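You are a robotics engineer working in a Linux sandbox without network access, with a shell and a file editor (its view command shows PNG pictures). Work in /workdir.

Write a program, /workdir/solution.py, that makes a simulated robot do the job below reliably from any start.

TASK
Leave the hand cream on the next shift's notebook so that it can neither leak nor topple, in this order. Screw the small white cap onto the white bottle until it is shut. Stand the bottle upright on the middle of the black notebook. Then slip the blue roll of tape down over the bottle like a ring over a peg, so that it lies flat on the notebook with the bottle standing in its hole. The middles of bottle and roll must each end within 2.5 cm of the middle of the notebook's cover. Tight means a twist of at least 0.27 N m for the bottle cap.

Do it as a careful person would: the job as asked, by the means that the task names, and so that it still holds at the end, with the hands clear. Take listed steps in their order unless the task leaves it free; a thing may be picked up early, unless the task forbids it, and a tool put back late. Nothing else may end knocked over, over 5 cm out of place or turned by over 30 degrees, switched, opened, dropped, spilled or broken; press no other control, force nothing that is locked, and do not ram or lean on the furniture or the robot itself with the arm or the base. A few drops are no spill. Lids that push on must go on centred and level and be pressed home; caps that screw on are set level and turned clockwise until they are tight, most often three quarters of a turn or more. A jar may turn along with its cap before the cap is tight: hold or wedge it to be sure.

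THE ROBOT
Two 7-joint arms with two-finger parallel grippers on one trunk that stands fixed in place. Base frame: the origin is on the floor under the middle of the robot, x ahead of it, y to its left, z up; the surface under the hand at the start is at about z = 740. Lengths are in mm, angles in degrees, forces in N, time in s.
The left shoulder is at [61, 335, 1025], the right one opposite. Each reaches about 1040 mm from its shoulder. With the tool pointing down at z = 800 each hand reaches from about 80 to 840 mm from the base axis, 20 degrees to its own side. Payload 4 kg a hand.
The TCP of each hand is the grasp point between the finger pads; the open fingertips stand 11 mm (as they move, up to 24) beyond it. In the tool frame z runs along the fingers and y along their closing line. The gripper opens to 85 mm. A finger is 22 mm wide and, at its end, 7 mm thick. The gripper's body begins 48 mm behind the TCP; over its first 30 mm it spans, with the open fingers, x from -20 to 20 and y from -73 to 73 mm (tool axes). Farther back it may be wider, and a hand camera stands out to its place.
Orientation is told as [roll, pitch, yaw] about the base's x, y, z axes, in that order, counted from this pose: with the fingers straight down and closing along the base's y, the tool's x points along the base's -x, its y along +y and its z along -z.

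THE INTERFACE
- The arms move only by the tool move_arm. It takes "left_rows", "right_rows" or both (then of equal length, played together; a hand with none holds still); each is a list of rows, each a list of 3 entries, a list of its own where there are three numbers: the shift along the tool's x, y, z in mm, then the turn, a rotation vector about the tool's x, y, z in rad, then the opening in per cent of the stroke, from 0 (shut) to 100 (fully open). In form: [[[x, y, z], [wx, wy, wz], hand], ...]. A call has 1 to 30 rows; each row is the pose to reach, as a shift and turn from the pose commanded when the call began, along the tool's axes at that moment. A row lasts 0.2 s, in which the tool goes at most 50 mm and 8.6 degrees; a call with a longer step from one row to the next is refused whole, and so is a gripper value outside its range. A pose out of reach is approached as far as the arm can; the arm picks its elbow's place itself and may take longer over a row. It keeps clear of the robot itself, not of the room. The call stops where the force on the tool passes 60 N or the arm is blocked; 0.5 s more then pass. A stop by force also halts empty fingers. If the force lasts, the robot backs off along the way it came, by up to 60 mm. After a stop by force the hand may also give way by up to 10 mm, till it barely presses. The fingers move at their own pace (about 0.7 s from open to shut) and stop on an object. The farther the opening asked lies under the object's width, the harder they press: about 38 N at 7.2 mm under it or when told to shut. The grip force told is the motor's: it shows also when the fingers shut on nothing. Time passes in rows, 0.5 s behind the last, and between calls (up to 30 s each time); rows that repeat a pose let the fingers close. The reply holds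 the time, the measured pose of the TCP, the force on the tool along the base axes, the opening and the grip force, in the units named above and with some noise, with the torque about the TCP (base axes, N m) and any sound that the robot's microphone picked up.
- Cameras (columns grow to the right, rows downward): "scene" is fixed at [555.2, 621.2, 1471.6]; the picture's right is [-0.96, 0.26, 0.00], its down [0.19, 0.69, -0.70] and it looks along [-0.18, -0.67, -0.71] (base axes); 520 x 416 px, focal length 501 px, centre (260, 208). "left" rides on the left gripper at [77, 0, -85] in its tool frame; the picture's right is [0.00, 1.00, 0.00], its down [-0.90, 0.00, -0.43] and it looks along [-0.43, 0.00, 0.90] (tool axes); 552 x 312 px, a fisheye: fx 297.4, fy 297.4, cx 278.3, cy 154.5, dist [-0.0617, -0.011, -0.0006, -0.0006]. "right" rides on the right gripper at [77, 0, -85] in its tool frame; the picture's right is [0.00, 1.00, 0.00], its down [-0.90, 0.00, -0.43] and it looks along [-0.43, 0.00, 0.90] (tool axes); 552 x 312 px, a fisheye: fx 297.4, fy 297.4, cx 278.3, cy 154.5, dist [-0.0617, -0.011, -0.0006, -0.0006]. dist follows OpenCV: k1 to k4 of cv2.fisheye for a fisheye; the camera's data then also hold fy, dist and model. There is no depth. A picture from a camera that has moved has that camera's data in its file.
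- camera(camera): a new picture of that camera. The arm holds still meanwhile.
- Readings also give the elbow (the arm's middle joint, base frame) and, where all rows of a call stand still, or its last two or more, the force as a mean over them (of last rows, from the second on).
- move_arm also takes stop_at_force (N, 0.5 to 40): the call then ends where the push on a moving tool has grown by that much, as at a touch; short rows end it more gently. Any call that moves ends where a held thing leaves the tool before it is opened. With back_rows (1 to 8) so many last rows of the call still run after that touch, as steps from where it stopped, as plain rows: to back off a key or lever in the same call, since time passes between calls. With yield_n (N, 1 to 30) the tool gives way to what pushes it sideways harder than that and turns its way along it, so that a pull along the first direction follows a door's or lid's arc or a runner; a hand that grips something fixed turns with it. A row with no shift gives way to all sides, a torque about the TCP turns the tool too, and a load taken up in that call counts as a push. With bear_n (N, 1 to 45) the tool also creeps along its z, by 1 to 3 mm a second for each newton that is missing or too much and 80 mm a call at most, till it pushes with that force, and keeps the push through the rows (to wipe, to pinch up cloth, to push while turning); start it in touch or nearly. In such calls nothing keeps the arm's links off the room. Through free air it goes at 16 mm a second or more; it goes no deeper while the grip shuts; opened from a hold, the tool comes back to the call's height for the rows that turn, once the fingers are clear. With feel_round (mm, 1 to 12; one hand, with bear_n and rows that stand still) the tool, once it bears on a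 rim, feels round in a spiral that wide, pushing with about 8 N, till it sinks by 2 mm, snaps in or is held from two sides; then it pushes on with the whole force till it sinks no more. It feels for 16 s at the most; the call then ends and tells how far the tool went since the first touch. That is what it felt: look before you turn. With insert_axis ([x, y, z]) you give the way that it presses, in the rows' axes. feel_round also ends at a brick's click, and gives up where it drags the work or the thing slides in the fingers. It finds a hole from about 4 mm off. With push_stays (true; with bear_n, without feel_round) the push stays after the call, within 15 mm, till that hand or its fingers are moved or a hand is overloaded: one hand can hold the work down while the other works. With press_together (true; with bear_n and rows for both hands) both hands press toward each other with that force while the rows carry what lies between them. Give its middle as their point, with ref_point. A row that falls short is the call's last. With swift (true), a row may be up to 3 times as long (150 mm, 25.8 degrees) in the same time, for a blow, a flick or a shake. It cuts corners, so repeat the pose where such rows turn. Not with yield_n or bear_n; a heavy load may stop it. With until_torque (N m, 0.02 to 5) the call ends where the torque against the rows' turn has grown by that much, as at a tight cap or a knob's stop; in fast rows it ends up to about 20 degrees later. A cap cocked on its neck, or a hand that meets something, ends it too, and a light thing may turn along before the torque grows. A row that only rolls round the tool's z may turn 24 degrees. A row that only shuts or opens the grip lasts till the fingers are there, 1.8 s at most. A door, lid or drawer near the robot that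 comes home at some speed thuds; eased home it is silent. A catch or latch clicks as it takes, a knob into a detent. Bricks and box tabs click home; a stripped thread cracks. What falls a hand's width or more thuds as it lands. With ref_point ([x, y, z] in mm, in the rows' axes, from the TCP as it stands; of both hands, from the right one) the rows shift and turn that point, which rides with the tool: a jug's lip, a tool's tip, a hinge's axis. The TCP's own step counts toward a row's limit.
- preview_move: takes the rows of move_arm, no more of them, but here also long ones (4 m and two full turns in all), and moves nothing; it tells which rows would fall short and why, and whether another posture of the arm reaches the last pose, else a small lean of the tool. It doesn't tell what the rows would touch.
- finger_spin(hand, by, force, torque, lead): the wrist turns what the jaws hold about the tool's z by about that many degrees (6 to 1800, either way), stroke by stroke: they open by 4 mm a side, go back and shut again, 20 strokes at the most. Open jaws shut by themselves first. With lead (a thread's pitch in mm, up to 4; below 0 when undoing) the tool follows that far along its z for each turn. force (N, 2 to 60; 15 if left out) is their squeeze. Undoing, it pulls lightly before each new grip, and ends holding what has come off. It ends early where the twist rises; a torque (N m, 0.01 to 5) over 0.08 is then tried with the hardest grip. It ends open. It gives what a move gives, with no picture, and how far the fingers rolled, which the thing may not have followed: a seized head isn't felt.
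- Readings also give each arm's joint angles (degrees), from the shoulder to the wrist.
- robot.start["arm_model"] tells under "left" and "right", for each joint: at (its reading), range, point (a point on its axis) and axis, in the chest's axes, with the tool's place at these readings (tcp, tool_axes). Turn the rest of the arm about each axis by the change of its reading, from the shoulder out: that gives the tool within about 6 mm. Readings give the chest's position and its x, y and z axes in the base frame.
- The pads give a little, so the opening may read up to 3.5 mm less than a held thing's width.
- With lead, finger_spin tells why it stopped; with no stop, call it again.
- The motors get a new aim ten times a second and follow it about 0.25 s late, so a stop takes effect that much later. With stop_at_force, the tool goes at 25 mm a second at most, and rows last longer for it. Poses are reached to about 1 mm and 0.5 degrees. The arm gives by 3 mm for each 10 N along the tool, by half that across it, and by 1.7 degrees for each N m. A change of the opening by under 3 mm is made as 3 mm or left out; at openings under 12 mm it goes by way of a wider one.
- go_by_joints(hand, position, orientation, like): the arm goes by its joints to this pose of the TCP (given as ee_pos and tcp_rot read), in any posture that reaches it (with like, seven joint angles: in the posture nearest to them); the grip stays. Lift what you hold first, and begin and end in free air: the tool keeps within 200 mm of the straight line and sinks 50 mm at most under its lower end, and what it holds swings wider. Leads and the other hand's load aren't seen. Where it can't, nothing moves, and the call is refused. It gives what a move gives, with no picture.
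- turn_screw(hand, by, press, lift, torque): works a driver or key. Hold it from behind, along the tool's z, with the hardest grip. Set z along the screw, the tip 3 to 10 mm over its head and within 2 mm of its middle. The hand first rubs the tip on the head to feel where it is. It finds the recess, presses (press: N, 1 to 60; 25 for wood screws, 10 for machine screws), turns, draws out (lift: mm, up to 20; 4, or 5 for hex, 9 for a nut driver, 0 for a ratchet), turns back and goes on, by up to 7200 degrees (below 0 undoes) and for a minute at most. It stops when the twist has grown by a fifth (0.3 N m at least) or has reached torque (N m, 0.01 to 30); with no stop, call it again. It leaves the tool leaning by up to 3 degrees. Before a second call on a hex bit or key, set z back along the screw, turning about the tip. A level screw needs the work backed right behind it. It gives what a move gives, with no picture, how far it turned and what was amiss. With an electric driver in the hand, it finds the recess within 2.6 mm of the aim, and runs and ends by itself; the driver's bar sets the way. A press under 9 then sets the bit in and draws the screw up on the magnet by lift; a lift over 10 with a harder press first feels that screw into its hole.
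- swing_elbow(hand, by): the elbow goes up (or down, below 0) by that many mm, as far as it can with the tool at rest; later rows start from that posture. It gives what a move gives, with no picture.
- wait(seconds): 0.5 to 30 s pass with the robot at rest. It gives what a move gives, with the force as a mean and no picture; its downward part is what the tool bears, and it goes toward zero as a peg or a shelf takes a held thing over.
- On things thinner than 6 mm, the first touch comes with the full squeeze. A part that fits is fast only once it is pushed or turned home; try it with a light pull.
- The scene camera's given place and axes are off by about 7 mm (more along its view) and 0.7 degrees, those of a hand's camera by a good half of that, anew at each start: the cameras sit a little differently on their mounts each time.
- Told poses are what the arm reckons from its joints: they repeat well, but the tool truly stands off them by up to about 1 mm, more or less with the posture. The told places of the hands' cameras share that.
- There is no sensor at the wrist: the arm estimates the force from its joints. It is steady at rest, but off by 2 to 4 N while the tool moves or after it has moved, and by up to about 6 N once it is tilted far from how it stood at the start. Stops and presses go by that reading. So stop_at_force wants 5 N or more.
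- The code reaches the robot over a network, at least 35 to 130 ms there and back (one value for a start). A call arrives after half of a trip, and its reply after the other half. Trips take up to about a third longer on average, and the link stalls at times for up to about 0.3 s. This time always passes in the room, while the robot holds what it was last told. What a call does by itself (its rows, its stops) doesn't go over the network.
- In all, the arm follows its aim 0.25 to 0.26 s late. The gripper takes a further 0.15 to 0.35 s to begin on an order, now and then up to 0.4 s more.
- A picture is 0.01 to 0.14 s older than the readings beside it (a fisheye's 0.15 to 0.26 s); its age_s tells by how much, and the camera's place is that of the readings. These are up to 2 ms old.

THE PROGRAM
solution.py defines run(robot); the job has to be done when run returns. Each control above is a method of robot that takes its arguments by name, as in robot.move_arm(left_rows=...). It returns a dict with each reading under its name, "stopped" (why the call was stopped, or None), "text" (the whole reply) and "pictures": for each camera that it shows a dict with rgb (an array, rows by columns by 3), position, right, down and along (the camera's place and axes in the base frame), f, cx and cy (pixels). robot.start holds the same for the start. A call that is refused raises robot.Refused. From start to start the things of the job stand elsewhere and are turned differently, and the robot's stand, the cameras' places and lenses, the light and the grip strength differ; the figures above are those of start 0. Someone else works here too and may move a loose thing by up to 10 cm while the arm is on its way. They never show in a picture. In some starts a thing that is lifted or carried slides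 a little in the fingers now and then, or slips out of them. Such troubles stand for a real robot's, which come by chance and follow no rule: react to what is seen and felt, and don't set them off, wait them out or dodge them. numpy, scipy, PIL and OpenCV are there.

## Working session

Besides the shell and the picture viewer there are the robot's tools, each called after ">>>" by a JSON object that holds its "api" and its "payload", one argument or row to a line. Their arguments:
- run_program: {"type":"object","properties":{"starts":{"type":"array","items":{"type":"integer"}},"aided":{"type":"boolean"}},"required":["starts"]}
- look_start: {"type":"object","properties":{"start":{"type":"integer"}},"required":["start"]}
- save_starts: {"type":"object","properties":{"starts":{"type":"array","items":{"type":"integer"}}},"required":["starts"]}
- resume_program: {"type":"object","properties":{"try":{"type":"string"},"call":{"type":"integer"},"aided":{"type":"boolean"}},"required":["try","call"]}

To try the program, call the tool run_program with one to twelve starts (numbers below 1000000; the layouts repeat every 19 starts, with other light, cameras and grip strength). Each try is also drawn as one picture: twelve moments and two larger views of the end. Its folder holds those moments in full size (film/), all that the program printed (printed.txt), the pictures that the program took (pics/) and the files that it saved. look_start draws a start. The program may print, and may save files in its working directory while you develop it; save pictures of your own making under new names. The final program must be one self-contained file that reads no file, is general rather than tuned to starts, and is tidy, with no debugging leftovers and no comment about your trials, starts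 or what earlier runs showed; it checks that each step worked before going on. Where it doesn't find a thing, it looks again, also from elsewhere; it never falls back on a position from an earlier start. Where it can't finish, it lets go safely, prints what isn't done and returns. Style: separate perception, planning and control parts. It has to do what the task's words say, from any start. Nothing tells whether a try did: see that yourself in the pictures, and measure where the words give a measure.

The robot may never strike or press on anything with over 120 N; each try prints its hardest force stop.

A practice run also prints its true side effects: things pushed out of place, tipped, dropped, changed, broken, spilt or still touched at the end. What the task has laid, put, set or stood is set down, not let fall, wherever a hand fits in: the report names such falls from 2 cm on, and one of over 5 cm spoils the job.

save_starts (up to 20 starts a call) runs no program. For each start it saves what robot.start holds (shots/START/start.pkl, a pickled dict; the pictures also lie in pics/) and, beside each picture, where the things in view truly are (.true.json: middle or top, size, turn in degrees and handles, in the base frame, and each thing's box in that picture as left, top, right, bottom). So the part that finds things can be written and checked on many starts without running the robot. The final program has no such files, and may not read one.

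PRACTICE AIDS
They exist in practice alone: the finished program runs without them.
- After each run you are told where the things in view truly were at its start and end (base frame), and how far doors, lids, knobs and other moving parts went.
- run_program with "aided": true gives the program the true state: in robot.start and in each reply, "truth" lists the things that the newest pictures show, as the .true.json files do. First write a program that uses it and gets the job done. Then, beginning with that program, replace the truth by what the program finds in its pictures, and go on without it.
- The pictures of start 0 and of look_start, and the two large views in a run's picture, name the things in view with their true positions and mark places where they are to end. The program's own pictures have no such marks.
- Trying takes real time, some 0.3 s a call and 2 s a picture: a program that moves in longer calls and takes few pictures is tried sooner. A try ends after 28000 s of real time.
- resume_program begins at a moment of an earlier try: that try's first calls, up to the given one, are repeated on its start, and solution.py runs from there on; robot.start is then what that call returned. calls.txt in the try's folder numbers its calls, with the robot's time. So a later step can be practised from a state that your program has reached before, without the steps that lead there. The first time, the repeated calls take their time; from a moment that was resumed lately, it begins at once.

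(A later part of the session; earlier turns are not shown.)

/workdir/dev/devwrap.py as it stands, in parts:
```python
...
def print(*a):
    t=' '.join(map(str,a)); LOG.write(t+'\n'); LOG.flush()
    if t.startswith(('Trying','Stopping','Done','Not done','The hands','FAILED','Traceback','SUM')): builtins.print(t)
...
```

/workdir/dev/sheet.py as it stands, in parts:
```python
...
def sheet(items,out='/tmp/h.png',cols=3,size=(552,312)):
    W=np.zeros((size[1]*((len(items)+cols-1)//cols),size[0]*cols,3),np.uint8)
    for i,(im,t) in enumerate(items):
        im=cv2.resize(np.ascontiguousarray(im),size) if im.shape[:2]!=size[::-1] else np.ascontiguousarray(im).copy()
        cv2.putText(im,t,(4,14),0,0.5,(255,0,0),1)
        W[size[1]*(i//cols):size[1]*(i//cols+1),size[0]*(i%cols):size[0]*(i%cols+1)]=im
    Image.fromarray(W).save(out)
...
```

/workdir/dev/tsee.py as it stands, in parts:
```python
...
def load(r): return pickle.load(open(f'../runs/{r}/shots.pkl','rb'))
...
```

```bash
cd /workdir; ls; ls runs 2>/dev/null | head -40; ls -d */008* 2>/dev/null | head; cat dev/lg.sh; cat dev/sheet.py; cat dev/mock.py
```

```text
__pycache__
dev
pics
runs
shots
solution.py
start0
tools_list.py
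002_start0
003_start17
004_start17
005_start17
006_start17
007_start0
007_start1
007_start11
007_start18
007_start6
007_start7
008_start19
008_start21
008_start22
008_start23
008_start24
008_start26
008_start27
008_start28
runs/008_start19
runs/008_start21
runs/008_start22
runs/008_start23
runs/008_start24
runs/008_start26
runs/008_start27
runs/008_start28
#!/bin/bash
# lg.sh run from to [width]
awk -v a=$2 -v b=$3 '/^[0-9]+ /{n=$1} n>=a&&n<=b' ../runs/$1/log.txt | sed -E "s/ q \[[^]]*\]//; s/\[\"(left|right) joints allow[^\"]*\",? ?//; s/; the commanded pose.*//; s/(shut_bottle|stand_bottle|ring_bottle)>//; s/try_travel>//; s/\.0([],])/\1/g; s/, /,/g" | grep -v 'travel go [lr].*[0-9] *$' | cut -c1-${4:-170}
import sys,pickle,numpy as np,cv2
from PIL import Image
def sheet(items,out='/tmp/h.png',cols=3,size=(552,312)):
    W=np.zeros((size[1]*((len(items)+cols-1)//cols),size[0]*cols,3),np.uint8)
    for i,(im,t) in enumerate(items):
        im=cv2.resize(np.ascontiguousarray(im),size) if im.shape[:2]!=size[::-1] else np.ascontiguousarray(im).copy()
        cv2.putText(im,t,(4,14),0,0.5,(255,0,0),1)
        W[size[1]*(i//cols):size[1]*(i//cols+1),size[0]*(i%cols):size[0]*(i%cols+1)]=im
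    Image.fromarray(W).save(out)
if __name__=='__main__':
    S=pickle.load(open(f'../runs/{sys.argv[1]}/shots.pkl','rb')); a,b=int(sys.argv[2]),int(sys.argv[3])
    sheet([(s['pic']['rgb'],f"{i} {s['tag']}") for i,s in list(enumerate(S))[a:b]],sys.argv[4] if len(sys.argv)>4 else '/tmp/h.png')
import pickle,json,glob,time,sys,traceback
DEBUG=False
exec(''.join(open(f).read() for f in sorted(glob.glob('src/*.py'))))
np.set_printoptions(precision=0,suppress=True,linewidth=200)
N={'hand cream bottle':'bottle','bottle cap':'cap','masking tape':'roll','notebook':'notebook'}
_View=View
class View(_View):
    def __init__(s,picture,mount,blockers):
        picture=dict(picture); s.picture=picture
        small=dict(picture,f=picture['f']/4,fy=picture['fy']/4,cx=picture['cx']/4,cy=picture['cy']/4)
        s.camera=Camera(small,mount); s.free_depth=s.depth_of(blockers,(78,138)); s.maps={'one':np.ones((78,138))}
def seen(view,name,scene):
    sh=shape_of(name,scene); t=W.T.places[name]; P,n=sh.outline(view.camera.eye,t[None],W.T.book_turn)
    return np.isfinite(view.sample('one',P-sh.band*n)*view.sample('one',P+sh.band*n)).mean()
def find(view,name,scene):
    f=seen(view,name,scene)
    return Sighting(W.T.places[name].copy(),W.T.book_turn,min(1,f/.75),1) if f>.6 else None
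def has_stayed(view,name,scene,tol):
    f=seen(view,name,scene); W.vis.append((round(f,2),name))
    return f>.3 and distance(W.T.places[name],scene.places[name])<tol
def track(view,name,foot,reach): return foot
def fit_mount(v,f): W.ncal=len(v); return np.zeros(6)
def table_edges(v): return W.T.wall-600,W.T.wall+4
class World:
    Refused=type('Refused',(Exception,),{})
    def __init__(s,k,seed=None):
        s.start=st=pickle.load(open(f'../shots/{k%19}/start.pkl','rb')); T={}
        for f in glob.glob(f'../shots/{k%19}/pics/*.true.json'):
            for t in json.load(open(f))['things']: T[N[t['name']]]=t
        wall=835 if T['cap']['centre'][0]>540 else 785
        s.T=Scene(wall-600,wall,{n:at_height(t['centre'],740) for n,t in T.items()},T['notebook']['yaw'])
        if k>=19:
            rng=np.random.default_rng(k); n=list(T)[rng.integers(4)]; n=sorted(T)[k//19%4]; R={'cap':15,'bottle':19,'roll':56,'notebook':115}
            for _ in range(200):
                p=s.T.places[n]+rng.uniform(60,100)*heading(rng.uniform(0,360))
                if wall-600+R[n]+10<p[0]<wall-R[n]-20 and all(distance(p,q)>R[n]+R[m]+20 for m,q in s.T.places.items() if m!=n): s.T.places[n]=p; break
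        s.ch={h:Chain(st['arm_model'][h],np.array(st['chest position'])) for h in('left','right')}
        s.q={h:np.array(st[h+'_joint angles']) for h in s.ch}; s.gap={h:85. for h in s.ch}; s.held={h:None for h in s.ch}
        s.pose={h:(np.array(st[h+'_ee_pos']),tool_axes(st[h+'_tcp_rot'])) for h in s.ch}; s.turn=0; s.n=0; s.pics=0; s.vis=[]; s.worst=(99,); s.arm=(99,); s.mar=(99,); s.hops=0
        s.init={n:p.copy() for n,p in s.T.places.items()}
    def reply(s,stopped=None):
        r={'stopped':stopped,'text':''}; s.n+=1
        for h in s.ch:
            p,a=s.pose[h]; r.update({h+'_ee_pos':p,h+'_tcp_rot':Rotation.from_matrix(a@FINGERS_DOWN).as_euler('xyz',degrees=True),h+'_joint angles':s.q[h],h+'_finger_gap':s.gap[h],h+'_moment':[0,0,-max(0,s.turn-245)*.02],h+'_grasp_force':30,h+'_wrist_force':[0,0,0]})
        return r
    def check(s,h):
        import inspect; w=lambda:'>'.join(f.function for f in inspect.stack(0)[::-1] if f.frame.f_locals.get('self').__class__ is Job and f.function!='work')
        B={k:s.ch[k].balls(s.q[k],s.gap[k]) for k in s.ch}; b=B[h]; c=(s.T.wall-b[:,0]-b[:,3]).min()
        if c<s.worst[0]: s.worst=(round(c),w())
        if not (s.held['right']=='bottle' and h=='left' and distance(s.pose['left'][0],s.T.places['bottle'])<10):
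            c=ball_gap(B['left'],B['right'])
            if c<s.arm[0]: s.arm=(round(c),w())
        m=np.minimum(s.q[h]-s.ch[h].low,s.ch[h].high-s.q[h]).min()
        if m<s.mar[0]: s.mar=(round(m),w())
    def setpose(s,h,p,a):
        if s.held[h] and not (s.held[h]=='cap' and s.T.cap_on):
            p0,a0=s.pose[h]; n=s.held[h]; s.T.places[n]=p+a@a0.T@(s.T.places[n]-p0)
        elif s.held[h]: s.turn-=math.degrees(Rotation.from_matrix(a@s.pose[h][1].T).as_rotvec()[2])
        s.pose[h]=(p,a); s.check(h)
    def go_by_joints(s,hand,position,orientation,like):
        s.hops+=1
        for q in np.linspace(s.q[hand],like,5)[1:]: s.q[hand]=q; s.setpose(hand,*s.ch[hand].forward(q)[:2])
        return s.reply()
    def move_arm(s,left_rows=None,right_rows=None,stop_at_force=None,**k):
        h,rows=('left',left_rows) if left_rows else ('right',right_rows); p0,a0=s.pose[h]; last=np.zeros(6); assert len(rows)<=30
        for sh,tu,op in rows:
            assert np.linalg.norm(sh-last[:3])<=50 and np.linalg.norm(tu-last[3:])<=math.radians(8.6),(sh,tu); last=np.r_[sh,tu]
            p,a=p0+a0@sh,a0@Rotation.from_rotvec(tu).as_matrix(); n=s.held[h]
            if stop_at_force and n:
                z=s.T.places[n][2]+p[2]-s.pose[h][0][2]; fl=s.T.surface(s.T.places[n])
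                if n=='cap' and s.T.apart('cap','bottle')<5: fl=s.T.places['bottle'][2]+75.7
                if z<fl: s.setpose(h,p+(fl-z)*UP,a); s.T.cap_on|=n=='cap' and fl>800; return s.reply('stopped by touch')
            class P_: point=p; axes=a; dip=90
            q=s.ch[h].solve(P_,s.q[h])
            if q is None or s.ch[h].margin(q)<-8: raise RuntimeError(f'unreachable {h} {p} {q}')
            s.q[h]=q; s.setpose(h,p,a); s.gap[h]=op*.85
            if op==0:
                if not n:
                    n=min(('cap',) if h=='left' else('bottle','roll'),key=lambda n:abs(distance(s.T.places[n],p)-{'roll':46}.get(n,5))); s.held[h]=n
                s.gap[h]={'cap':29.3,'bottle':37,'roll':20}[n]
            else: s.held[h]=None
        return s.reply()
    def wait(s,seconds): return s.reply()
    def camera(s,camera):
        p,a=s.pose[camera]; s.pics+=1
        return {'pictures':{camera:dict(s.start['pictures'][camera],position=p+a@CAMERA_PLACE,right=a@[0,1,0],down=a@[-.902,0,-.431],along=a@[-.431,0,.902])}}
def one(k):
    global W; W=World(k); t=time.time(); out=[]
    globals()['print']=lambda *a: out.append(' '.join(map(str,a)))
    try: run(W)
    except Exception: out.append(traceback.format_exc()[-600:])
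    del globals()['print']
    ok=len(out)==1 and out[0].startswith('Done')
    bad=[f"{n} {v}" for n,v,l in(('wall',W.worst,6),('arm',W.arm,6),('joint',W.mar,3),('vis',min(W.vis,default=(1,)),.5)) if v[0]<l]
    return ok and not bad,f"{k} n{W.n} {' '.join(bad)} "+('' if ok else ' | '.join(dict.fromkeys(o.replace('Trying again: ','').replace('the ','')[-200:] for o in out if not o.startswith(('Not done','Stopping: there were')))))[:260]+(' '+' '.join(f"{n[0]}{p[0]:.0f},{p[1]:.0f}" for n,p in W.init.items()))
if __name__=='__main__':
    from multiprocessing import Pool
    ks=range(int(sys.argv[1]),int(sys.argv[2])) if len(sys.argv)>2 else eval(sys.argv[1]); bad=0
    for ok,t in Pool(2).imap(one,ks):
        bad+=not ok
        if (not ok and bad<=14) or len(sys.argv)>3: print(t[:400],flush=True)
    print('bad',bad,'of',len(ks))
```

```bash
cd /workdir/dev; grep -n 'stand_bottle' ../runs/008_start28/log.txt | head -3 | cut -c1-100; ./lg.sh 008_start28 176 200 190; echo; cat ../runs/008_start28/printed.txt | head -30 | cut -c1-200; ls ../runs/008_start28
```

```text
220:183 stand_bottle>carry_bottle>carry mo r 302.2 [465.1, 182.7, 821.7] [-0.4, 68.0, -90.5] F [1.9,
224:184 stand_bottle>carry_bottle>carry mo r 307.0 [489.2, -121.8, 822.6] [-0.3, 68.5, -90.5] F [0.3
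176 screw_cap mo l 292.9 [466.5,192.5,840.2] [0.1,-0.2,-99.1] F [3.4,0.4,-0.4] gap 29.2  
twist 265.0 0.45
180 screw_cap>release mo l 297.3 [466.1,192.3,840] [0.1,-0.2,-100.2] F [0.9,-0.2,-0.4] gap 54.4  
181 screw_cap>release mo l 299.1 [466.5,192.2,900.9] [0.1,-0.2,-100.2] F [1.9,0,-1.5] gap 54.4  
182 screw_cap>release mo l 300.3 [466.5,192.1,900.9] [0.1,-0.2,-100.2] F [1.9,0,-1.5] gap 85.2  
      T bottle [466,191,812] tilt 0 yaw 99.0
      T cap [467,191,851] tilt 0 yaw -130.0
183 carry_bottle>carry mo r 302.2 [465.1,182.7,821.7] [-0.4,68,-90.5] F [1.9,0.4,-2.1] gap 37.2  
      T bottle [490,-85,784] tilt 22 yaw 115.0
      T notebook [502,-178,746] tilt 0 yaw 120.0
      T cap [490,-100,819] tilt 22 yaw -118.0
184 carry_bottle>carry mo r 307.0 [489.2,-121.8,822.6] [-0.3,68.5,-90.5] F [0.3,1.3,1.8] gap 29.2  
Trying again: the bottle has slipped out of the fingers.
      T bottle [452,-98,768] tilt 77 yaw -175.0
      T cap [452,-135,776] tilt 77 yaw -7.0
185 let_go>release mo r 308.1 [488.6,-122.6,821.6] [0.5,67.8,-89.7] F [0.9,-0.2,-1] gap 54.4  
      T bottle [242,-94,759] tilt 90 yaw -179.0
      T cap [242,-132,759] tilt 90 yaw -179.0
186 let_go>release mo r 310.1 [489.1,-155,835.7] [0.6,67.8,-89.6] F [2,0.8,-0.4] gap 54.4  
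      T bottle [175,-93,751] tilt 90 yaw 1.0
      T cap [175,-131,751] tilt 90 yaw -1.0
187 let_go>release mo r 311.9 [488.5,-155,899.7] [0.6,67.8,-89.7] F [1.1,0.8,-1.3] gap 54.4  
189 PIC 31 left search>look>view
192 PIC 32 left search>look>view
    note notebook [ 504.9 -178.   740. ] err [ 2.9 -0. ]
195 PIC 33 left search>look>view
198 PIC 34 left search>look>view
200 PIC 35 left search>look>view

Trying again: the left hand was stopped (left hand): the held thing left the tool; the commanded pose is now the measured one.
Trying again: the left hand was stopped in row 13 (left hand): the held thing left the tool; the commanded pose is now the measured one.
Trying again: the bottle has slipped out of the fingers.
Stopping: the bottle could not be found.
Not done: the bottle does not stand on the middle of the notebook; the roll does not lie round the bottle.
SUM calls 204 pics 38 time 342.7 wall 758.0 mount [ -4.6   6.5 -10.1  -0.1  -0.1  -0.3]
calls.pkl
calls.txt
film
film.png
log.txt
pics
printed.txt
shots.pkl
solution.py
```

```bash
cd /workdir/dev; grep -n 'stand_bottle' ../runs/008_start22/log.txt | head -1 | cut -c1-100; grep -E 'stand_bottle|^ +(note|T)' ../runs/008_start22/log.txt | sed -E "s/ q \[[^]]*\]//" | awk '/stand_bottle/{f=1} f' | grep -v 'travel go' | head -50 | cut -c1-190
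```

```text
187:169 stand_bottle>carry_bottle>carry mo r 283.9 [459.5, 140.2, 822.0] [-0.1, 67.9, -90.2] F [-0.9
169 stand_bottle>carry_bottle>carry mo r 283.9 [459.5, 140.2, 822.0] [-0.1, 67.9, -90.2] F [-0.9, -4.7, 0.4] gap 36.9  
      T bottle [571.0, -80.0, 796.0] tilt 14 yaw -116.0
      T cap [573.0, -88.0, 833.0] tilt 14 yaw -166.0
170 stand_bottle>carry_bottle>carry mo r 288.1 [571.4, -89.0, 826.3] [-0.1, 68.5, -100.0] F [-1.5, -2.3, 7.3] gap 36.9  
173 PIC 23 left stand_bottle>measure>look>view
    note notebook [575.8 -94.9 740. ] err [-1.2  2.1]
      T bottle [574.0, -91.0, 796.0] tilt 14 yaw -116.0
      T cap [575.0, -100.0, 833.0] tilt 14 yaw -166.0
174 stand_bottle>carry mo r 294.2 [574.0, -100.9, 826.2] [-0.2, 68.4, -100.1] F [-1.9, -2.5, 7.2] gap 36.9  
      T bottle [574.0, -93.0, 796.0] tilt 12 yaw -116.0
      T cap [575.0, -101.0, 834.0] tilt 12 yaw -166.0
175 stand_bottle>set_down mo r 295.4 [574.0, -102.2, 826.0] [0.3, 68.2, -99.6] F [-1.3, -4.0, 1.7] gap 36.9 stopped in row 2 (right hand): the force on the tool changed by as much as was ask
    note bottle [575.8 -94.9 753. ] err [ 1.8 -1.9]
      T bottle [573.0, -85.0, 794.0] tilt 0 yaw -115.0
      T cap [573.0, -85.0, 832.0] tilt 0 yaw -166.0
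176 stand_bottle>release mo r 296.6 [573.9, -102.0, 826.2] [0.3, 67.7, -99.5] F [-1.5, -3.7, 1.4] gap 62.1  
177 stand_bottle>release mo r 298.4 [570.2, -123.7, 834.7] [0.3, 67.7, -99.6] F [-1.4, -4.8, 1.1] gap 62.1  
178 stand_bottle>release mo r 300.2 [570.2, -122.8, 899.7] [0.2, 67.7, -99.5] F [-2.1, -2.5, 0.2] gap 62.1  
182 PIC 24 left stand_bottle>inspect>look>view
    note notebook [576.2 -95.1 740. ] err [-0.8  1.9]
    note bottle [572.1 -83.2 753. ] err [-0.9  1.8]
    note roll [ 451.1 -526.7  740. ] err [-0.9 -0.7]
    note roll [ 451.8 -526.4  740. ] err [-0.2 -0.4]
      T roll [450.0, -527.0, 753.0] tilt 0 yaw 159.0
      T roll [450.0, -528.0, 874.0] tilt 0 yaw 159.0
      T roll [579.0, -85.0, 874.0] tilt 1 yaw -156.0
      T roll [579.0, -86.0, 775.0] tilt 1 yaw -156.0
      T roll [579.0, -86.0, 766.0] tilt 0 yaw -156.0
    note roll [572.1 -83.2 753. ] err [-6.9  2.8]
      T bottle [569.0, -84.0, 794.0] tilt 0 yaw -123.0
      T cap [569.0, -84.0, 832.0] tilt 0 yaw -174.0
    note notebook [576.2 -94.1 740. ] err [-0.8  2.9]
    note bottle [568.6 -80.8 753. ] err [-0.4  3.2]
    note roll [579.  -82.2 753. ] err [-0.   3.8]
209 PIC 31 left stand_bottle>hold_bottle>inspect>look>view
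    note bottle [568.6 -82.5 753. ] err [-0.4  1.5]
213 stand_bottle>hold_bottle mo r 360.7 [552.3, -176.3, 899.4] [-0.3, 67.9, -100.3] F [-1.9, -3.9, 2.4] gap 85.2  
214 PIC 32 left stand_bottle>hold_bottle>confirm>view
215 stand_bottle>hold_bottle mo r 362.7 [552.3, -176.3, 839.8] [-0.3, 67.9, -100.3] F [-1.0, -4.7, 3.3] gap 85.2  
216 PIC 33 left stand_bottle>hold_bottle>confirm>view
217 stand_bottle>hold_bottle mo r 364.8 [560.4, -130.7, 820.7] [-0.3, 67.9, -100.3] F [-2.1, -4.3, 0.4] gap 85.2  
218 PIC 34 left stand_bottle>hold_bottle>confirm>view
219 stand_bottle>hold_bottle mo r 367.1 [567.7, -89.5, 804.3] [-0.3, 67.9, -100.3] F [-2.0, -4.8, 1.8] gap 85.2  
220 stand_bottle>hold_bottle>grip mo r 368.7 [567.6, -89.5, 804.5] [-0.4, 67.9, -100.4] F [-2.2, -4.8, 1.9] gap 37.2  
      T bottle [568.0, -84.0, 837.0] tilt 0 yaw -122.0
      T cap [568.0, -84.0, 875.0] tilt 0 yaw -173.0
221 stand_bottle>carry_bottle>carry mo r 370.8 [567.6, -90.1, 847.1] [-0.3, 67.9, -100.3] F [-1.6, -5.8, 0.3] gap 37.2  
      T bottle [576.0, -95.0, 837.0] tilt 0 yaw -122.0
      T cap [576.0, -95.0, 875.0] tilt 0 yaw -173.0
222 stand_bottle>carry_bottle>carry mo r 371.8 [575.3, -101.5, 847.0] [-0.4, 67.9, -100.4] F [-1.1, -4.8, 1.8] gap 37.2  
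```

```bash
cd /workdir/dev; for r in 22 26 27 28; do echo == $r; grep -n -B5 -A2 '^Trying' ../runs/008_start$r/log.txt | sed -E "s/ q \[[^]]*\]//; s/(shut_bottle|stand_bottle|ring_bottle)>//; s/\.0([],])/\1/g; s/, /,/g" | head -34 | cut -c1-150; done
```

```text
== 22
58-    note cap [508.9 220.3 740. ] err [-1.1  0.3]
59-45 fetch_cap mo l 90.0 [508.6,220.2,787.6] [-0.1,-0.1,-119.9] F [-0.5,0.3,-0.6] gap 52.5  
60-46 fetch_cap mo l 92.0 [509,220.3,766.8] [-0.1,-0.1,-119.9] F [-0.7,0.8,-1.1] gap 52.5  
61-47 fetch_cap>grip mo l 93.9 [509,220.3,766.8] [-0.1,-0.1,-119.9] F [-0.8,0.8,-1.1] gap 29.1  
62-48 seat_cap>carry mo l 96.8 [509,220.2,877.2] [0,-0.1,-119.9] F [-0.3,0.2,-1.3] gap 0.0 stopped in row 13 (left hand): the held thing left the tool
63:Trying again: the left hand was stopped in row 13 (left hand): the held thing left the tool; the commanded pose is now the measured one.
64-49 let_go>release mo l 98.2 [509.1,220.2,877] [0,-0.1,-119.9] F [0,0.1,-1.4] gap 24.9  
65-50 let_go>release mo l 99.2 [508.9,220.1,900] [0,-0.1,-119.9] F [0.4,1.1,-0.9] gap 24.9  
--
247-205 inspect>watch><genexpr>>try_travel>travel go l 351.0 [582.4,-63.7,974.7] [-0.1,0.2,-100] F [-0.7,1,-1.1] gap 85.2  
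248-206 PIC 30 left inspect>look>view
249-    note notebook [576.2 -94.1 740. ] err [-0.8  2.9]
250-    note bottle [568.6 -80.8 753. ] err [-0.4  3.2]
251-    note roll [579.  -82.2 753. ] err [-0.   3.8]
252:Trying again: the bottle does not stand on the middle of the notebook.
253-207 hold_bottle>withdraw><genexpr>>try_travel>travel go r 352.4 [430,-350.6,1000.3] [0,35.2,-89.9] F [-1.2,-1.7,0.6] gap 28.5  
254-208 hold_bottle>inspect>watch><genexpr>>try_travel>travel go l 353.8 [570,-74,918.2] [0,0.2,-100] F [0.4,1.2,0.6] gap 85.2  
== 26
195-154 PIC 19 right roll_in_hand>view
196-track roll [-1.4 -1.9  0. ] 0.95
197-      T roll [533,-47,874] tilt 0 yaw 171.0
198-155 ring_bottle mo r 282.5 [491.6,-63.8,889.1] [-0.3,44.9,-75.4] F [-0.9,-1.9,1.1] gap 21.3  
199-156 PIC 20 left confirm>view
200:Trying again: the bottle is not where it was.
201-      T roll [697,-357,875] tilt 1 yaw 126.0
202-157 let_go>carry mo r 287.5 [655.8,-339.8,889] [0.3,44.9,-119.9] F [-0.7,0.5,-0.6] gap 21.3  
--
226-175 fetch_roll>grip mo r 321.2 [652.4,-338.8,767.5] [-0.1,44.9,-120] F [-1.2,0,1.4] gap 21.3  
227-176 PIC 24 right fetch_roll>roll_in_hand>view
228-track roll [-2.9  0.2  0. ] 0.95
229-      T roll [696,-356,753] tilt 1 yaw 124.0
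230-177 carry mo r 324.5 [652.7,-339.1,889.9] [0.1,44.9,-119.9] F [1.1,0.7,-0.6] gap 0.0 stopped in row 14 (right hand): the held thing left the tool;
231:Trying again: the right hand was stopped in row 14 (right hand): the held thing left the tool; the commanded pose is now the measured one.
232-178 let_go>release mo r 325.9 [652.8,-338.9,890] [0.1,44.9,-119.9] F [0.9,0.7,-0.5] gap 24.7  
233-179 let_go>release mo r 326.9 [652.4,-338.7,899.8] [0.1,44.9,-119.9] F [-0.2,1.5,0.2] gap 24.7  
--
248-190 fetch_roll>grip mo r 342.3 [650.6,-337.9,767.9] [-0.3,45.2,-120.3] F [0.8,0.5,2.5] gap 20.9  
249-191 PIC 28 right fetch_roll>roll_in_hand>view
250-track roll [-3.   0.1  0. ] 0.97
251-      T roll [695,-353,752] tilt 0 yaw 128.0
252-192 carry mo r 344.1 [650.4,-337.7,819.5] [0,45.2,-120.1] F [-0.6,0.4,0.3] gap 0.0 stopped in row 6 (right hand): the held thing left the tool; th
253:Trying again: the right hand was stopped in row 6 (right hand): the held thing left the tool; the commanded pose is now the measured one.
254-193 let_go>release mo r 345.3 [650.1,-337.8,819.6] [-0.1,45.1,-120.2] F [-0.8,0.5,0.4] gap 24.7  
255-194 let_go>release mo r 346.3 [650.1,-339.9,821.7] [-0.1,45.1,-120.2] F [-1.5,0.5,1] gap 24.7  
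== 27
169-143 fetch_roll mo r 239.9 [281.9,-196.7,767.3] [0.1,45.1,-60.1] F [-0.1,-1.1,2.3] gap 45.6  
170-      T roll [240,-214,753] tilt 0 yaw -161.0
171-144 fetch_roll>grip mo r 241.2 [281.5,-196.9,767.6] [0.2,45.1,-60] F [-0.5,-0.5,3] gap 20.8  
172-145 PIC 18 right fetch_roll>roll_in_hand>view
173-track roll [-9.7 -7.5  0. ] 0.44
174:Trying again: the roll has shifted in the fingers.
175-146 let_go>release mo r 242.5 [281.5,-196.9,767.6] [0.2,45.1,-60] F [-0.4,-0.8,2.2] gap 28.0  
176-147 let_go>release mo r 245.3 [308.8,-244.2,821.8] [0.3,45.1,-60] F [-0.1,1.3,1] gap 28.0  
--
187-156 fetch_roll mo r 257.4 [276.5,-202,767.4] [0.2,45.1,-60] F [1.1,-0.4,1.5] gap 44.8  
188-      T roll [235,-219,753] tilt 0 yaw -159.0
189-157 fetch_roll>grip mo r 259.2 [276.5,-202,767.6] [0.4,45.2,-59.9] F [1.3,0.1,2.1] gap 21.1  
190-158 PIC 21 right fetch_roll>roll_in_hand>view
191-track roll [-9.6 -6.7  0. ] 0.43
192:Trying again: the roll has shifted in the fingers.
193-159 let_go>release mo r 260.5 [276.5,-202,767.6] [-0.2,44.8,-60.2] F [0.6,-0.8,0.8] gap 28.0  
194-160 let_go>release mo r 263.3 [303,-248.9,822.2] [-0.1,44.8,-60.2] F [0.8,0.6,0.8] gap 28.0  
--
205-169 fetch_roll mo r 275.3 [271.9,-207.3,767.3] [0,45.2,-60] F [1,-0.5,0.8] gap 45.1  
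206-      T roll [230,-225,753] tilt 1 yaw -156.0
207-170 fetch_roll>grip mo r 277.2 [272,-207.4,767.5] [0.1,45.2,-59.9] F [1.5,-0.3,1.2] gap 21.1  
208-171 PIC 24 right fetch_roll>roll_in_hand>view
209-track roll [-8.9 -6.7  0. ] 0.43
210:Trying again: the roll has shifted in the fingers.
211-172 let_go>release mo r 278.5 [272.1,-207.4,767.5] [0.1,45.2,-59.9] F [1.2,-0.6,0.6] gap 28.0  
212-173 let_go>release mo r 281.4 [299,-255,821.9] [0.1,45.2,-59.9] F [0.7,0.6,0.4] gap 28.0  
--
223-182 fetch_roll mo r 293.6 [266.2,-213.5,767.2] [0.1,45,-59.9] F [0.8,0,1.7] gap 45.1  
224-      T roll [224,-232,753] tilt 0 yaw -152.0
225-183 fetch_roll>grip mo r 295.1 [266.3,-213.5,767.4] [0.3,45,-59.8] F [1.2,0.6,2.2] gap 21.1  
226-184 PIC 27 right fetch_roll>roll_in_hand>view
227-track roll [-9.7 -7.1  0. ] 0.4
228:Trying again: the roll has shifted in the fingers.
229-185 let_go>release mo r 296.4 [266.3,-213.5,767.4] [0.3,45,-59.8] F [1,0.3,1.6] gap 28.0  
== 28
62-47 fetch_cap>grip mo l 93.2 [511.1,270,766.2] [-0.1,0.1,-120.1] F [1.7,0.1,1.7] gap 29.2  
63-      T cap [511,270,857] tilt 0 yaw 89.0
64-48 seat_cap>carry mo l 96.4 [511.1,270.5,876.2] [-0.1,0.1,-120.1] F [1.1,-0.7,-3] gap 29.2  
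65-      T cap [508,260,747] tilt 0 yaw 93.0
66-49 seat_cap>carry>travel go l 98.0 [504.4,256.8,875.6] [0,-0.1,-113.2] F [1.1,-1.5,1.1] gap 0.0 stopped (left hand): the held thing left the tool; 
67:Trying again: the left hand was stopped (left hand): the held thing left the tool; the commanded pose is now the measured one.
68-50 let_go>release mo l 99.2 [504.5,257.1,875.5] [0,0,-113.2] F [1,-1.1,0.2] gap 24.8  
69-51 let_go>release mo l 100.2 [504.2,257.5,900.2] [0,0,-113.2] F [0.3,1.3,-1.3] gap 24.8  
--
105-80 fetch_cap mo l 143.9 [508.5,260.2,788.2] [-0.2,-0.1,-119.9] F [1.7,-0.5,1.6] gap 52.0  
106-81 fetch_cap mo l 145.9 [508.6,260.6,765.9] [-0.2,-0.1,-119.9] F [0,0.1,2] gap 52.0  
107-82 fetch_cap>grip mo l 147.6 [508.6,260.5,766.2] [0,-0.1,-119.9] F [0.5,0.1,0.1] gap 29.2  
108-      T cap [519,275,748] tilt 4 yaw 86.0
109-83 seat_cap>carry mo l 150.6 [509.2,260.1,876.5] [0,-0.1,-119.8] F [1.3,-0.8,-2.9] gap 0.0 stopped in row 13 (left hand): the held thing left the 
110:Trying again: the left hand was stopped in row 13 (left hand): the held thing left the tool; the commanded pose is now the measured one.
111-      T cap [518,273,747] tilt 0 yaw 86.0
112-84 let_go>release mo l 151.9 [509.1,260.2,876.5] [0,-0.1,-119.9] F [1.3,-0.8,-2.8] gap 24.8  
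--
220-183 carry_bottle>carry mo r 302.2 [465.1,182.7,821.7] [-0.4,68,-90.5] F [1.9,0.4,-2.1] gap 37.2  
221-      T bottle [490,-85,784] tilt 22 yaw 115.0
222-      T notebook [502,-178,746] tilt 0 yaw 120.0
223-      T cap [490,-100,819] tilt 22 yaw -118.0
224-184 carry_bottle>carry mo r 307.0 [489.2,-121.8,822.6] [-0.3,68.5,-90.5] F [0.3,1.3,1.8] gap 29.2  
225:Trying again: the bottle has slipped out of the fingers.
226-      T bottle [452,-98,768] tilt 77 yaw -175.0
227-      T cap [452,-135,776] tilt 77 yaw -7.0
```

```bash
cd /workdir/dev; sed -n '180,186p' ../runs/008_start28/calls.txt | cut -c1-200; sed -n '166,171p' ../runs/008_start22/calls.txt | cut -c1-160; ls ../shots | tr '\n' ' '; python - <<'E'
import pickle
for r in ['006_start17','007_start0']:
    try:
        S=pickle.load(open(f'../runs/{r}/shots.pkl','rb'))
        print(r,[(i,s.get('hand'),s.get('tag')) for i,s in enumerate(S) if s.get('hand')=='right'])
    except Exception as e: print(r,e)
E
```

```text
180 297.3 s move_arm
181 299.1 s move_arm
182 300.3 s move_arm
183 302.2 s move_arm
184 307.0 s move_arm
185 308.1 s move_arm
186 310.1 s move_arm
166 278.8 s move_arm
167 280.6 s move_arm
168 282.0 s move_arm
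169 283.9 s move_arm
170 288.1 s move_arm
171 290.4 s go_by_joints
0 1 10 11 12 13 14 15 16 17 18 2 3 4 5 6 7 8 9 006_start17 [(0, 'right', 'survey_r'), (7, 'right', 'bottle_pre_r'), (11, 'right', 'bottle_held_r'), (17, 'right', 'cap_over_r'), (18, 'right', 'seated_r'), (19, 'right', 'tight_r'), (22, 'right', 'carry_r'), (24, 'right', 'stood_r'), (26, 'right', 'roll_hover'), (27, 'right', 'roll_near'), (28, 'right', 'roll_held'), (29, 'right', 'roll_over'), (31, 'right', 'roll_low'), (32, 'right', 'roll_down'), (33, 'right', 'end_r')]
007_start0 []
```

```bash
cd /workdir/dev; python - <<'E'
import pickle,numpy as np
from sheet import sheet
S=pickle.load(open('../runs/006_start17/shots.pkl','rb'))
print(S[0].keys())
sheet([(S[i]['pic']['rgb'],f"{i} {S[i]['tag']}") for i in (7,11,19,22,24,26,27,28,29)],'/tmp/h.png')
E
```

```text
dict_keys(['tag', 'hand', 'pic', 'truth', 'read'])
```

View /tmp/h.png

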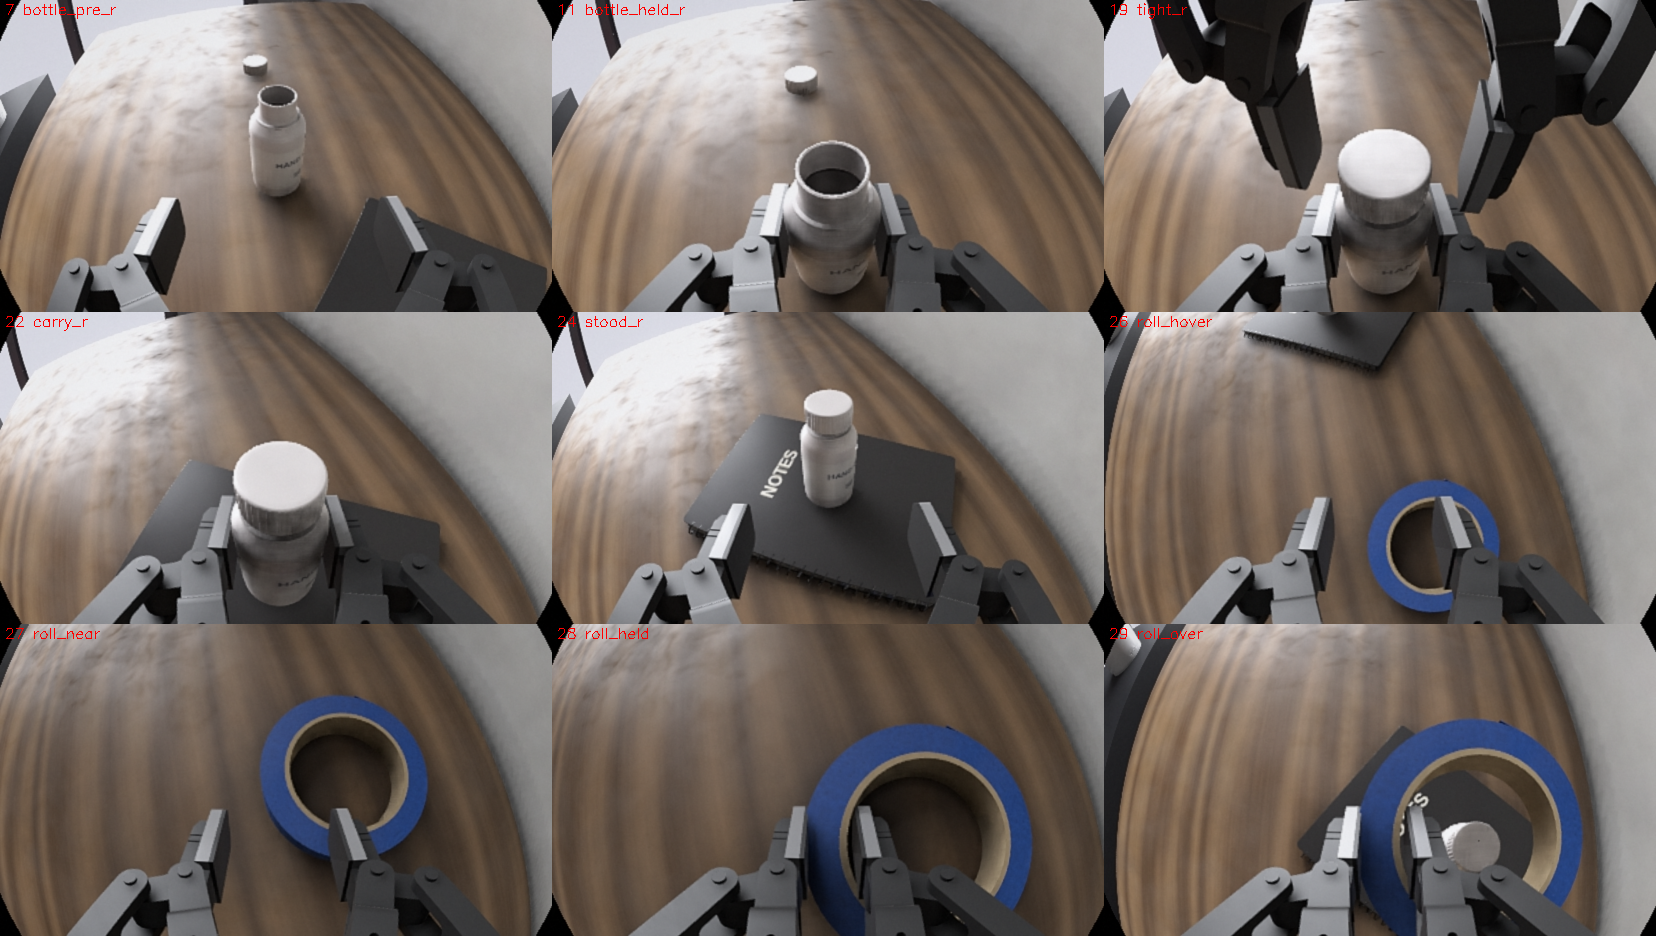

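```bash
cd /workdir/dev; cat ttwist.py; python ttwist.py 008_start19 008_start21 008_start22 008_start23 008_start24 008_start26 008_start27 008_start28 | cut -c1-330
```

```text
import pickle,sys,glob,numpy as np
from scipy.spatial.transform import Rotation as R
for d in sys.argv[1:]:
    C=[c for c in pickle.load(open(f'../runs/{d}/calls.pkl','rb')) if 'screw_cap' in c['where']]
    out=[]; r0=None
    for c in C[-34:]:
        r=c['read']; rot=R.from_euler('xyz',r['right_tcp_rot'],degrees=True); r0=r0 or rot
        dz=np.degrees((rot*r0.inv()).as_rotvec()[2])
        tag='w' if c['name']=='wait' else f"\n  y{r['left_tcp_rot'][2]:.1f} g{r['left_finger_gap']:.0f} F{np.round(r['right_wrist_force'],0).astype(int).tolist()} d{dz:.2f}"
        out.append(f"{tag} {-r['right_moment'][2]:.2f}/{r['left_moment'][2]:.2f}")
    print(d,' '.join(out))
008_start19 
  y-85.1 g39 F[0, -2, 0] d0.00 -0.40/0.04 
  y-85.1 g29 F[2, -2, 0] d-0.10 -0.41/0.06 w -0.40/0.05 w -0.40/0.05 w -0.40/0.07 
  y-100.0 g29 F[3, -2, 0] d-0.03 -0.53/0.07 
  y-114.9 g29 F[3, -2, 0] d-0.04 -0.53/-0.03 
  y-129.8 g29 F[2, -2, 0] d-0.03 -0.52/-0.08 
  y-144.8 g29 F[3, -2, 0] d-0.06 -0.33/0.07 
  y-144.8 g38 F[1, -1, 0] d0.09 -0.48/0.03 
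  y-84.8 g38 F[1, -1, 0] d0.09 -0.47/0.13 
  y-84.8 g29 F[2, -1, 0] d-0.01 -0.46/0.10 w -0.46/0.09 w -0.46/0.07 w -0.48/0.07 
  y-99.7 g29 F[2, 0, 0] d-0.52 -0.19/0.39 w -0.20/0.40 w -0.21/0.39 w -0.20/0.38 
  y-104.6 g29 F[2, 0, 0] d-0.21 -0.04/0.35 w -0.03/0.33 w -0.05/0.31 w -0.03/0.32 
  y-109.5 g29 F[2, 0, 0] d-0.13 -0.04/0.37 w -0.04/0.38 w -0.05/0.36 w -0.05/0.36 
  y-114.4 g29 F[2, 0, 1] d-0.23 0.01/0.44 w -0.00/0.44 w -0.02/0.44 w -0.03/0.42 
  y-115.0 g54 F[0, 0, 0] d0.39 -0.41/0.07 
  y-114.9 g54 F[0, 0, 1] d0.39 -0.42/0.02 
  y-114.9 g85 F[0, 0, 1] d0.49 -0.41/0.02
008_start21 w 0.08/0.46 w 0.07/0.45 w 0.07/0.45 
  y-104.2 g29 F[0, -1, 2] d-0.19 0.18/0.48 w 0.18/0.48 w 0.15/0.47 w 0.15/0.46 
  y-109.1 g29 F[0, -1, 2] d-0.29 0.21/0.64 w 0.18/0.62 w 0.18/0.63 w 0.18/0.61 
  y-114.0 g29 F[-1, -2, 2] d-0.37 0.20/0.66 w 0.20/0.64 w 0.19/0.64 w 0.18/0.63 
  y-119.1 g29 F[-2, -1, 1] d-0.37 0.27/0.56 w 0.29/0.55 w 0.27/0.53 w 0.29/0.54 
  y-124.6 g29 F[-1, 1, 0] d-0.16 0.19/0.51 w 0.19/0.51 w 0.19/0.51 w 0.18/0.51 
  y-129.6 g29 F[-2, 2, 0] d0.14 0.18/0.38 w 0.19/0.37 w 0.18/0.36 w 0.17/0.37 
  y-134.0 g29 F[-2, 2, 0] d-0.46 0.37/0.80 w 0.35/0.79 w 0.34/0.79 w 0.33/0.78 
  y-135.0 g54 F[0, -1, 1] d0.40 -0.09/0.23 
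  y-135.0 g54 F[0, -1, 1] d0.39 -0.10/-0.08 
  y-135.0 g85 F[0, -1, 1] d0.39 -0.07/-0.08
008_start22 
  y-104.2 g29 F[-2, -5, 2] d0.00 0.77/0.47 w 0.78/0.48 w 0.76/0.47 w 0.75/0.47 
  y-109.1 g29 F[-3, -5, 2] d-0.20 0.88/0.48 w 0.87/0.46 w 0.87/0.46 w 0.89/0.46 
  y-114.1 g29 F[-3, -5, 2] d-0.19 0.88/0.58 w 0.87/0.57 w 0.86/0.57 w 0.86/0.56 
  y-119.2 g29 F[-3, -3, 1] d-0.06 0.74/0.62 w 0.74/0.62 w 0.70/0.64 w 0.74/0.60 
  y-124.5 g29 F[-3, -2, 2] d0.04 0.68/0.40 
  y-138.8 g29 F[-4, -3, 3] d-0.39 0.75/0.67 w 0.74/0.66 w 0.71/0.66 w 0.73/0.65 
  y-139.9 g38 F[0, -6, 3] d0.62 0.16/0.21 
  y-75.2 g38 F[-1, -6, 2] d0.71 0.15/0.15 
  y-75.2 g29 F[1, -5, 2] d0.61 0.27/0.17 w 0.23/0.17 w 0.24/0.15 w 0.23/0.16 
  y-88.8 g29 F[0, -4, 3] d-0.38 0.86/0.74 w 0.84/0.73 w 0.85/0.75 w 0.85/0.73 
  y-89.9 g54 F[-1, -5, 2] d0.71 0.29/0.21 
  y-89.9 g54 F[-1, -5, 2] d0.61 0.31/0.00 
  y-89.9 g85 F[-1, -5, 2] d0.61 0.30/-0.01
008_start23 w -0.61/0.01 w -0.61/-0.01 w -0.62/-0.01 
  y-90.0 g29 F[0, -2, -1] d-0.01 -0.49/0.00 
  y-104.9 g29 F[1, -1, 0] d-0.11 -0.67/0.07 
  y-119.9 g29 F[2, -2, -1] d0.01 -0.89/0.09 
  y-135.1 g29 F[2, -2, -1] d0.01 -0.71/0.09 
  y-135.1 g38 F[4, -1, 0] d-0.11 -0.61/0.03 
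  y-74.9 g38 F[4, -1, 0] d-0.11 -0.61/-0.06 
  y-74.9 g29 F[2, -2, 0] d-0.01 -0.57/-0.02 w -0.57/-0.02 w -0.58/-0.01 w -0.58/-0.03 
  y-90.1 g29 F[1, -2, 0] d-0.09 -0.58/-0.02 
  y-105.2 g29 F[1, -1, -1] d-0.02 -0.58/-0.06 
  y-120.0 g29 F[1, -1, -1] d-0.01 -0.64/-0.09 
  y-134.6 g29 F[0, -2, 0] d-0.09 -0.51/0.10 
  y-135.2 g38 F[4, -2, 0] d-0.11 -0.50/-0.03 
  y-74.9 g38 F[4, -2, 0] d-0.11 -0.48/0.00 
  y-74.9 g30 F[2, -2, -1] d-0.02 -0.60/-0.03 w -0.61/-0.03 w -0.61/-0.02 w -0.62/-0.03 
  y-89.4 g30 F[1, -1, -1] d-0.72 -0.21/0.33 w -0.22/0.33 w -0.22/0.32 w -0.24/0.31 
  y-94.1 g30 F[1, -2, -1] d-0.82 -0.10/0.35 w -0.10/0.33 w -0.10/0.33 w -0.12/0.33 
  y-95.2 g54 F[5, -1, -1] d-0.11 -0.67/-0.03 
  y-95.1 g54 F[4, -1, -1] d-0.11 -0.66/-0.20 
  y-95.1 g85 F[4, -1, -1] d-0.11 -0.66/-0.21
008_start24 
  y-135.1 g29 F[0, -3, -2] d0.00 -0.33/-0.01 
  y-149.8 g29 F[0, -3, -2] d0.00 -0.33/0.05 
  y-165.0 g29 F[0, -3, -2] d0.00 -0.33/0.07 
  y-165.0 g38 F[0, -2, -2] d0.01 -0.33/0.03 
  y-105.0 g38 F[0, -3, -2] d0.10 -0.33/0.10 
  y-105.0 g29 F[0, -2, -2] d0.10 -0.24/0.08 w -0.24/0.09 w -0.24/0.08 w -0.24/0.08 
  y-119.8 g29 F[-1, -3, -2] d0.10 -0.23/-0.08 
  y-134.7 g29 F[-1, -2, -2] d0.01 -0.19/0.18 
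  y-149.9 g29 F[-1, -2, -2] d0.01 -0.19/0.04 
  y-164.8 g29 F[-1, -2, -2] d0.01 -0.29/0.02 
  y-164.8 g38 F[0, -2, -2] d0.10 -0.30/0.03 
  y-105.2 g38 F[0, -2, -2] d0.10 -0.30/-0.03 
  y-105.2 g30 F[0, -3, -2] d0.01 -0.31/-0.02 w -0.30/-0.04 w -0.31/-0.04 w -0.32/-0.04 
  y-119.5 g30 F[0, -2, -3] d-0.40 -0.06/0.28 w -0.07/0.30 w -0.06/0.28 w -0.06/0.29 
  y-124.3 g30 F[-1, -2, -3] d-0.49 0.03/0.39 w 0.02/0.37 w 0.04/0.37 w 0.02/0.38 
  y-129.3 g30 F[-2, -2, -2] d-0.59 0.21/0.52 w 0.21/0.52 w 0.20/0.52 w 0.22/0.51 
  y-129.8 g54 F[0, -3, -2] d0.11 -0.28/0.07 
  y-129.8 g54 F[-1, -3, -2] d0.10 -0.28/-0.03 
  y-129.8 g85 F[-1, -3, -2] d0.00 -0.28/-0.06
008_start26 w 0.11/-0.11 
  y-119.7 g29 F[-1, 2, 3] d-0.07 0.08/-0.04 
  y-134.8 g29 F[-1, 2, 3] d-0.05 0.02/0.09 
  y-149.8 g29 F[-2, 2, 2] d-0.03 0.14/0.12 
  y-164.6 g29 F[-1, 2, 2] d-0.11 0.10/0.04 
  y-165.2 g38 F[3, 2, 2] d-0.11 0.07/-0.02 
  y-105.1 g38 F[3, 2, 2] d-0.21 0.05/0.05 
  y-105.1 g29 F[-1, 2, 2] d-0.01 0.14/0.04 w 0.11/0.05 w 0.14/0.06 w 0.14/0.04 
  y-119.3 g29 F[-1, 3, 2] d-0.59 0.42/0.27 w 0.41/0.27 w 0.41/0.27 w 0.38/0.26 
  y-124.3 g29 F[-1, 3, 3] d-0.68 0.46/0.48 w 0.48/0.48 w 0.43/0.48 w 0.43/0.48 
  y-129.0 g29 F[-1, 3, 3] d-0.76 0.47/0.42 w 0.45/0.40 w 0.44/0.41 w 0.44/0.41 
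  y-134.1 g29 F[-1, 3, 3] d-0.78 0.54/0.48 w 0.51/0.45 w 0.49/0.45 w 0.49/0.44 
  y-138.9 g29 F[-2, 3, 3] d-0.77 0.62/0.54 w 0.62/0.53 w 0.61/0.52 w 0.60/0.52 
  y-140.0 g54 F[2, 2, 2] d-0.11 0.13/0.01 
  y-140.0 g54 F[2, 2, 2] d-0.11 0.12/-0.04 
  y-140.0 g85 F[2, 2, 2] d-0.11 0.12/-0.04
008_start27 
  y-75.1 g38 F[1, 0, 0] d0.00 0.07/0.06 
  y-75.1 g29 F[2, 0, 1] d-0.00 0.14/0.05 w 0.14/0.04 w 0.14/0.04 w 0.14/0.04 
  y-89.9 g29 F[1, 0, 1] d0.00 0.15/0.19 
  y-105.0 g29 F[1, 0, 1] d-0.09 0.15/0.07 
  y-120.2 g29 F[1, 0, 1] d-0.09 0.15/0.06 
  y-134.8 g29 F[0, 0, 2] d0.00 0.01/0.15 
  y-134.8 g38 F[2, -1, 2] d0.01 0.05/0.13 
  y-75.1 g38 F[2, -1, 1] d0.00 0.05/-0.14 
  y-75.2 g29 F[1, -1, 1] d-0.09 0.05/-0.15 w 0.05/-0.14 w 0.05/-0.14 w 0.04/-0.14 
  y-89.5 g29 F[2, -1, 1] d-0.49 0.27/0.46 w 0.26/0.47 w 0.26/0.46 w 0.26/0.46 
  y-94.4 g29 F[2, -1, 1] d-0.59 0.36/0.26 w 0.36/0.25 w 0.35/0.22 w 0.35/0.25 
  y-99.2 g29 F[2, 0, 1] d-0.89 0.46/0.46 w 0.46/0.45 w 0.44/0.47 w 0.44/0.45 
  y-104.2 g29 F[1, 0, 2] d-0.89 0.56/0.48 w 0.55/0.47 w 0.53/0.45 w 0.53/0.46 
  y-105.2 g54 F[2, -1, 1] d-0.09 -0.20/0.25 
  y-105.2 g54 F[2, -1, 0] d0.00 -0.19/0.09 
  y-105.2 g85 F[2, -1, 0] d0.00 -0.20/0.21
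008_start28 
  y-104.8 g30 F[2, 1, 0] d0.00 -0.22/0.21 
  y-120.0 g30 F[1, 1, -1] d0.01 -0.20/0.22 
  y-134.8 g30 F[0, 2, 0] d-0.08 -0.25/0.24 
  y-134.8 g39 F[2, 0, -1] d-0.09 -0.14/0.19 
  y-75.1 g39 F[2, 0, -1] d0.00 -0.14/0.24 
  y-75.1 g29 F[2, 0, -1] d-0.09 -0.13/0.24 w -0.13/0.25 w -0.14/0.25 w -0.13/0.24 
  y-89.9 g29 F[1, 0, -1] d0.00 -0.12/0.25 
  y-104.8 g29 F[1, 0, -1] d-0.09 -0.14/0.12 
  y-119.7 g29 F[1, 1, -1] d-0.09 -0.16/0.24 
  y-135.0 g29 F[0, 1, -1] d0.01 -0.19/0.09 
  y-135.0 g38 F[2, 0, 0] d-0.09 -0.14/0.07 
  y-75.1 g38 F[2, 1, 0] d-0.10 -0.14/0.12 
  y-75.1 g30 F[2, 1, 0] d-0.10 -0.14/0.12 w -0.13/0.11 w -0.13/0.13 w -0.13/0.14 
  y-89.4 g30 F[1, 1, 0] d-0.40 0.17/0.49 w 0.16/0.50 w 0.16/0.48 w 0.15/0.49 
  y-94.2 g30 F[1, 1, 0] d-0.60 0.25/0.38 w 0.26/0.40 w 0.25/0.37 w 0.25/0.36 
  y-99.1 g29 F[0, 1, 0] d-0.69 0.34/0.70 w 0.32/0.68 w 0.31/0.66 w 0.30/0.65 
  y-100.2 g54 F[2, 1, 0] d-0.09 -0.11/0.13 
  y-100.2 g54 F[2, 1, 0] d-0.10 -0.11/0.04 
  y-100.2 g85 F[1, 1, 0] d-0.01 -0.11/0.04
```

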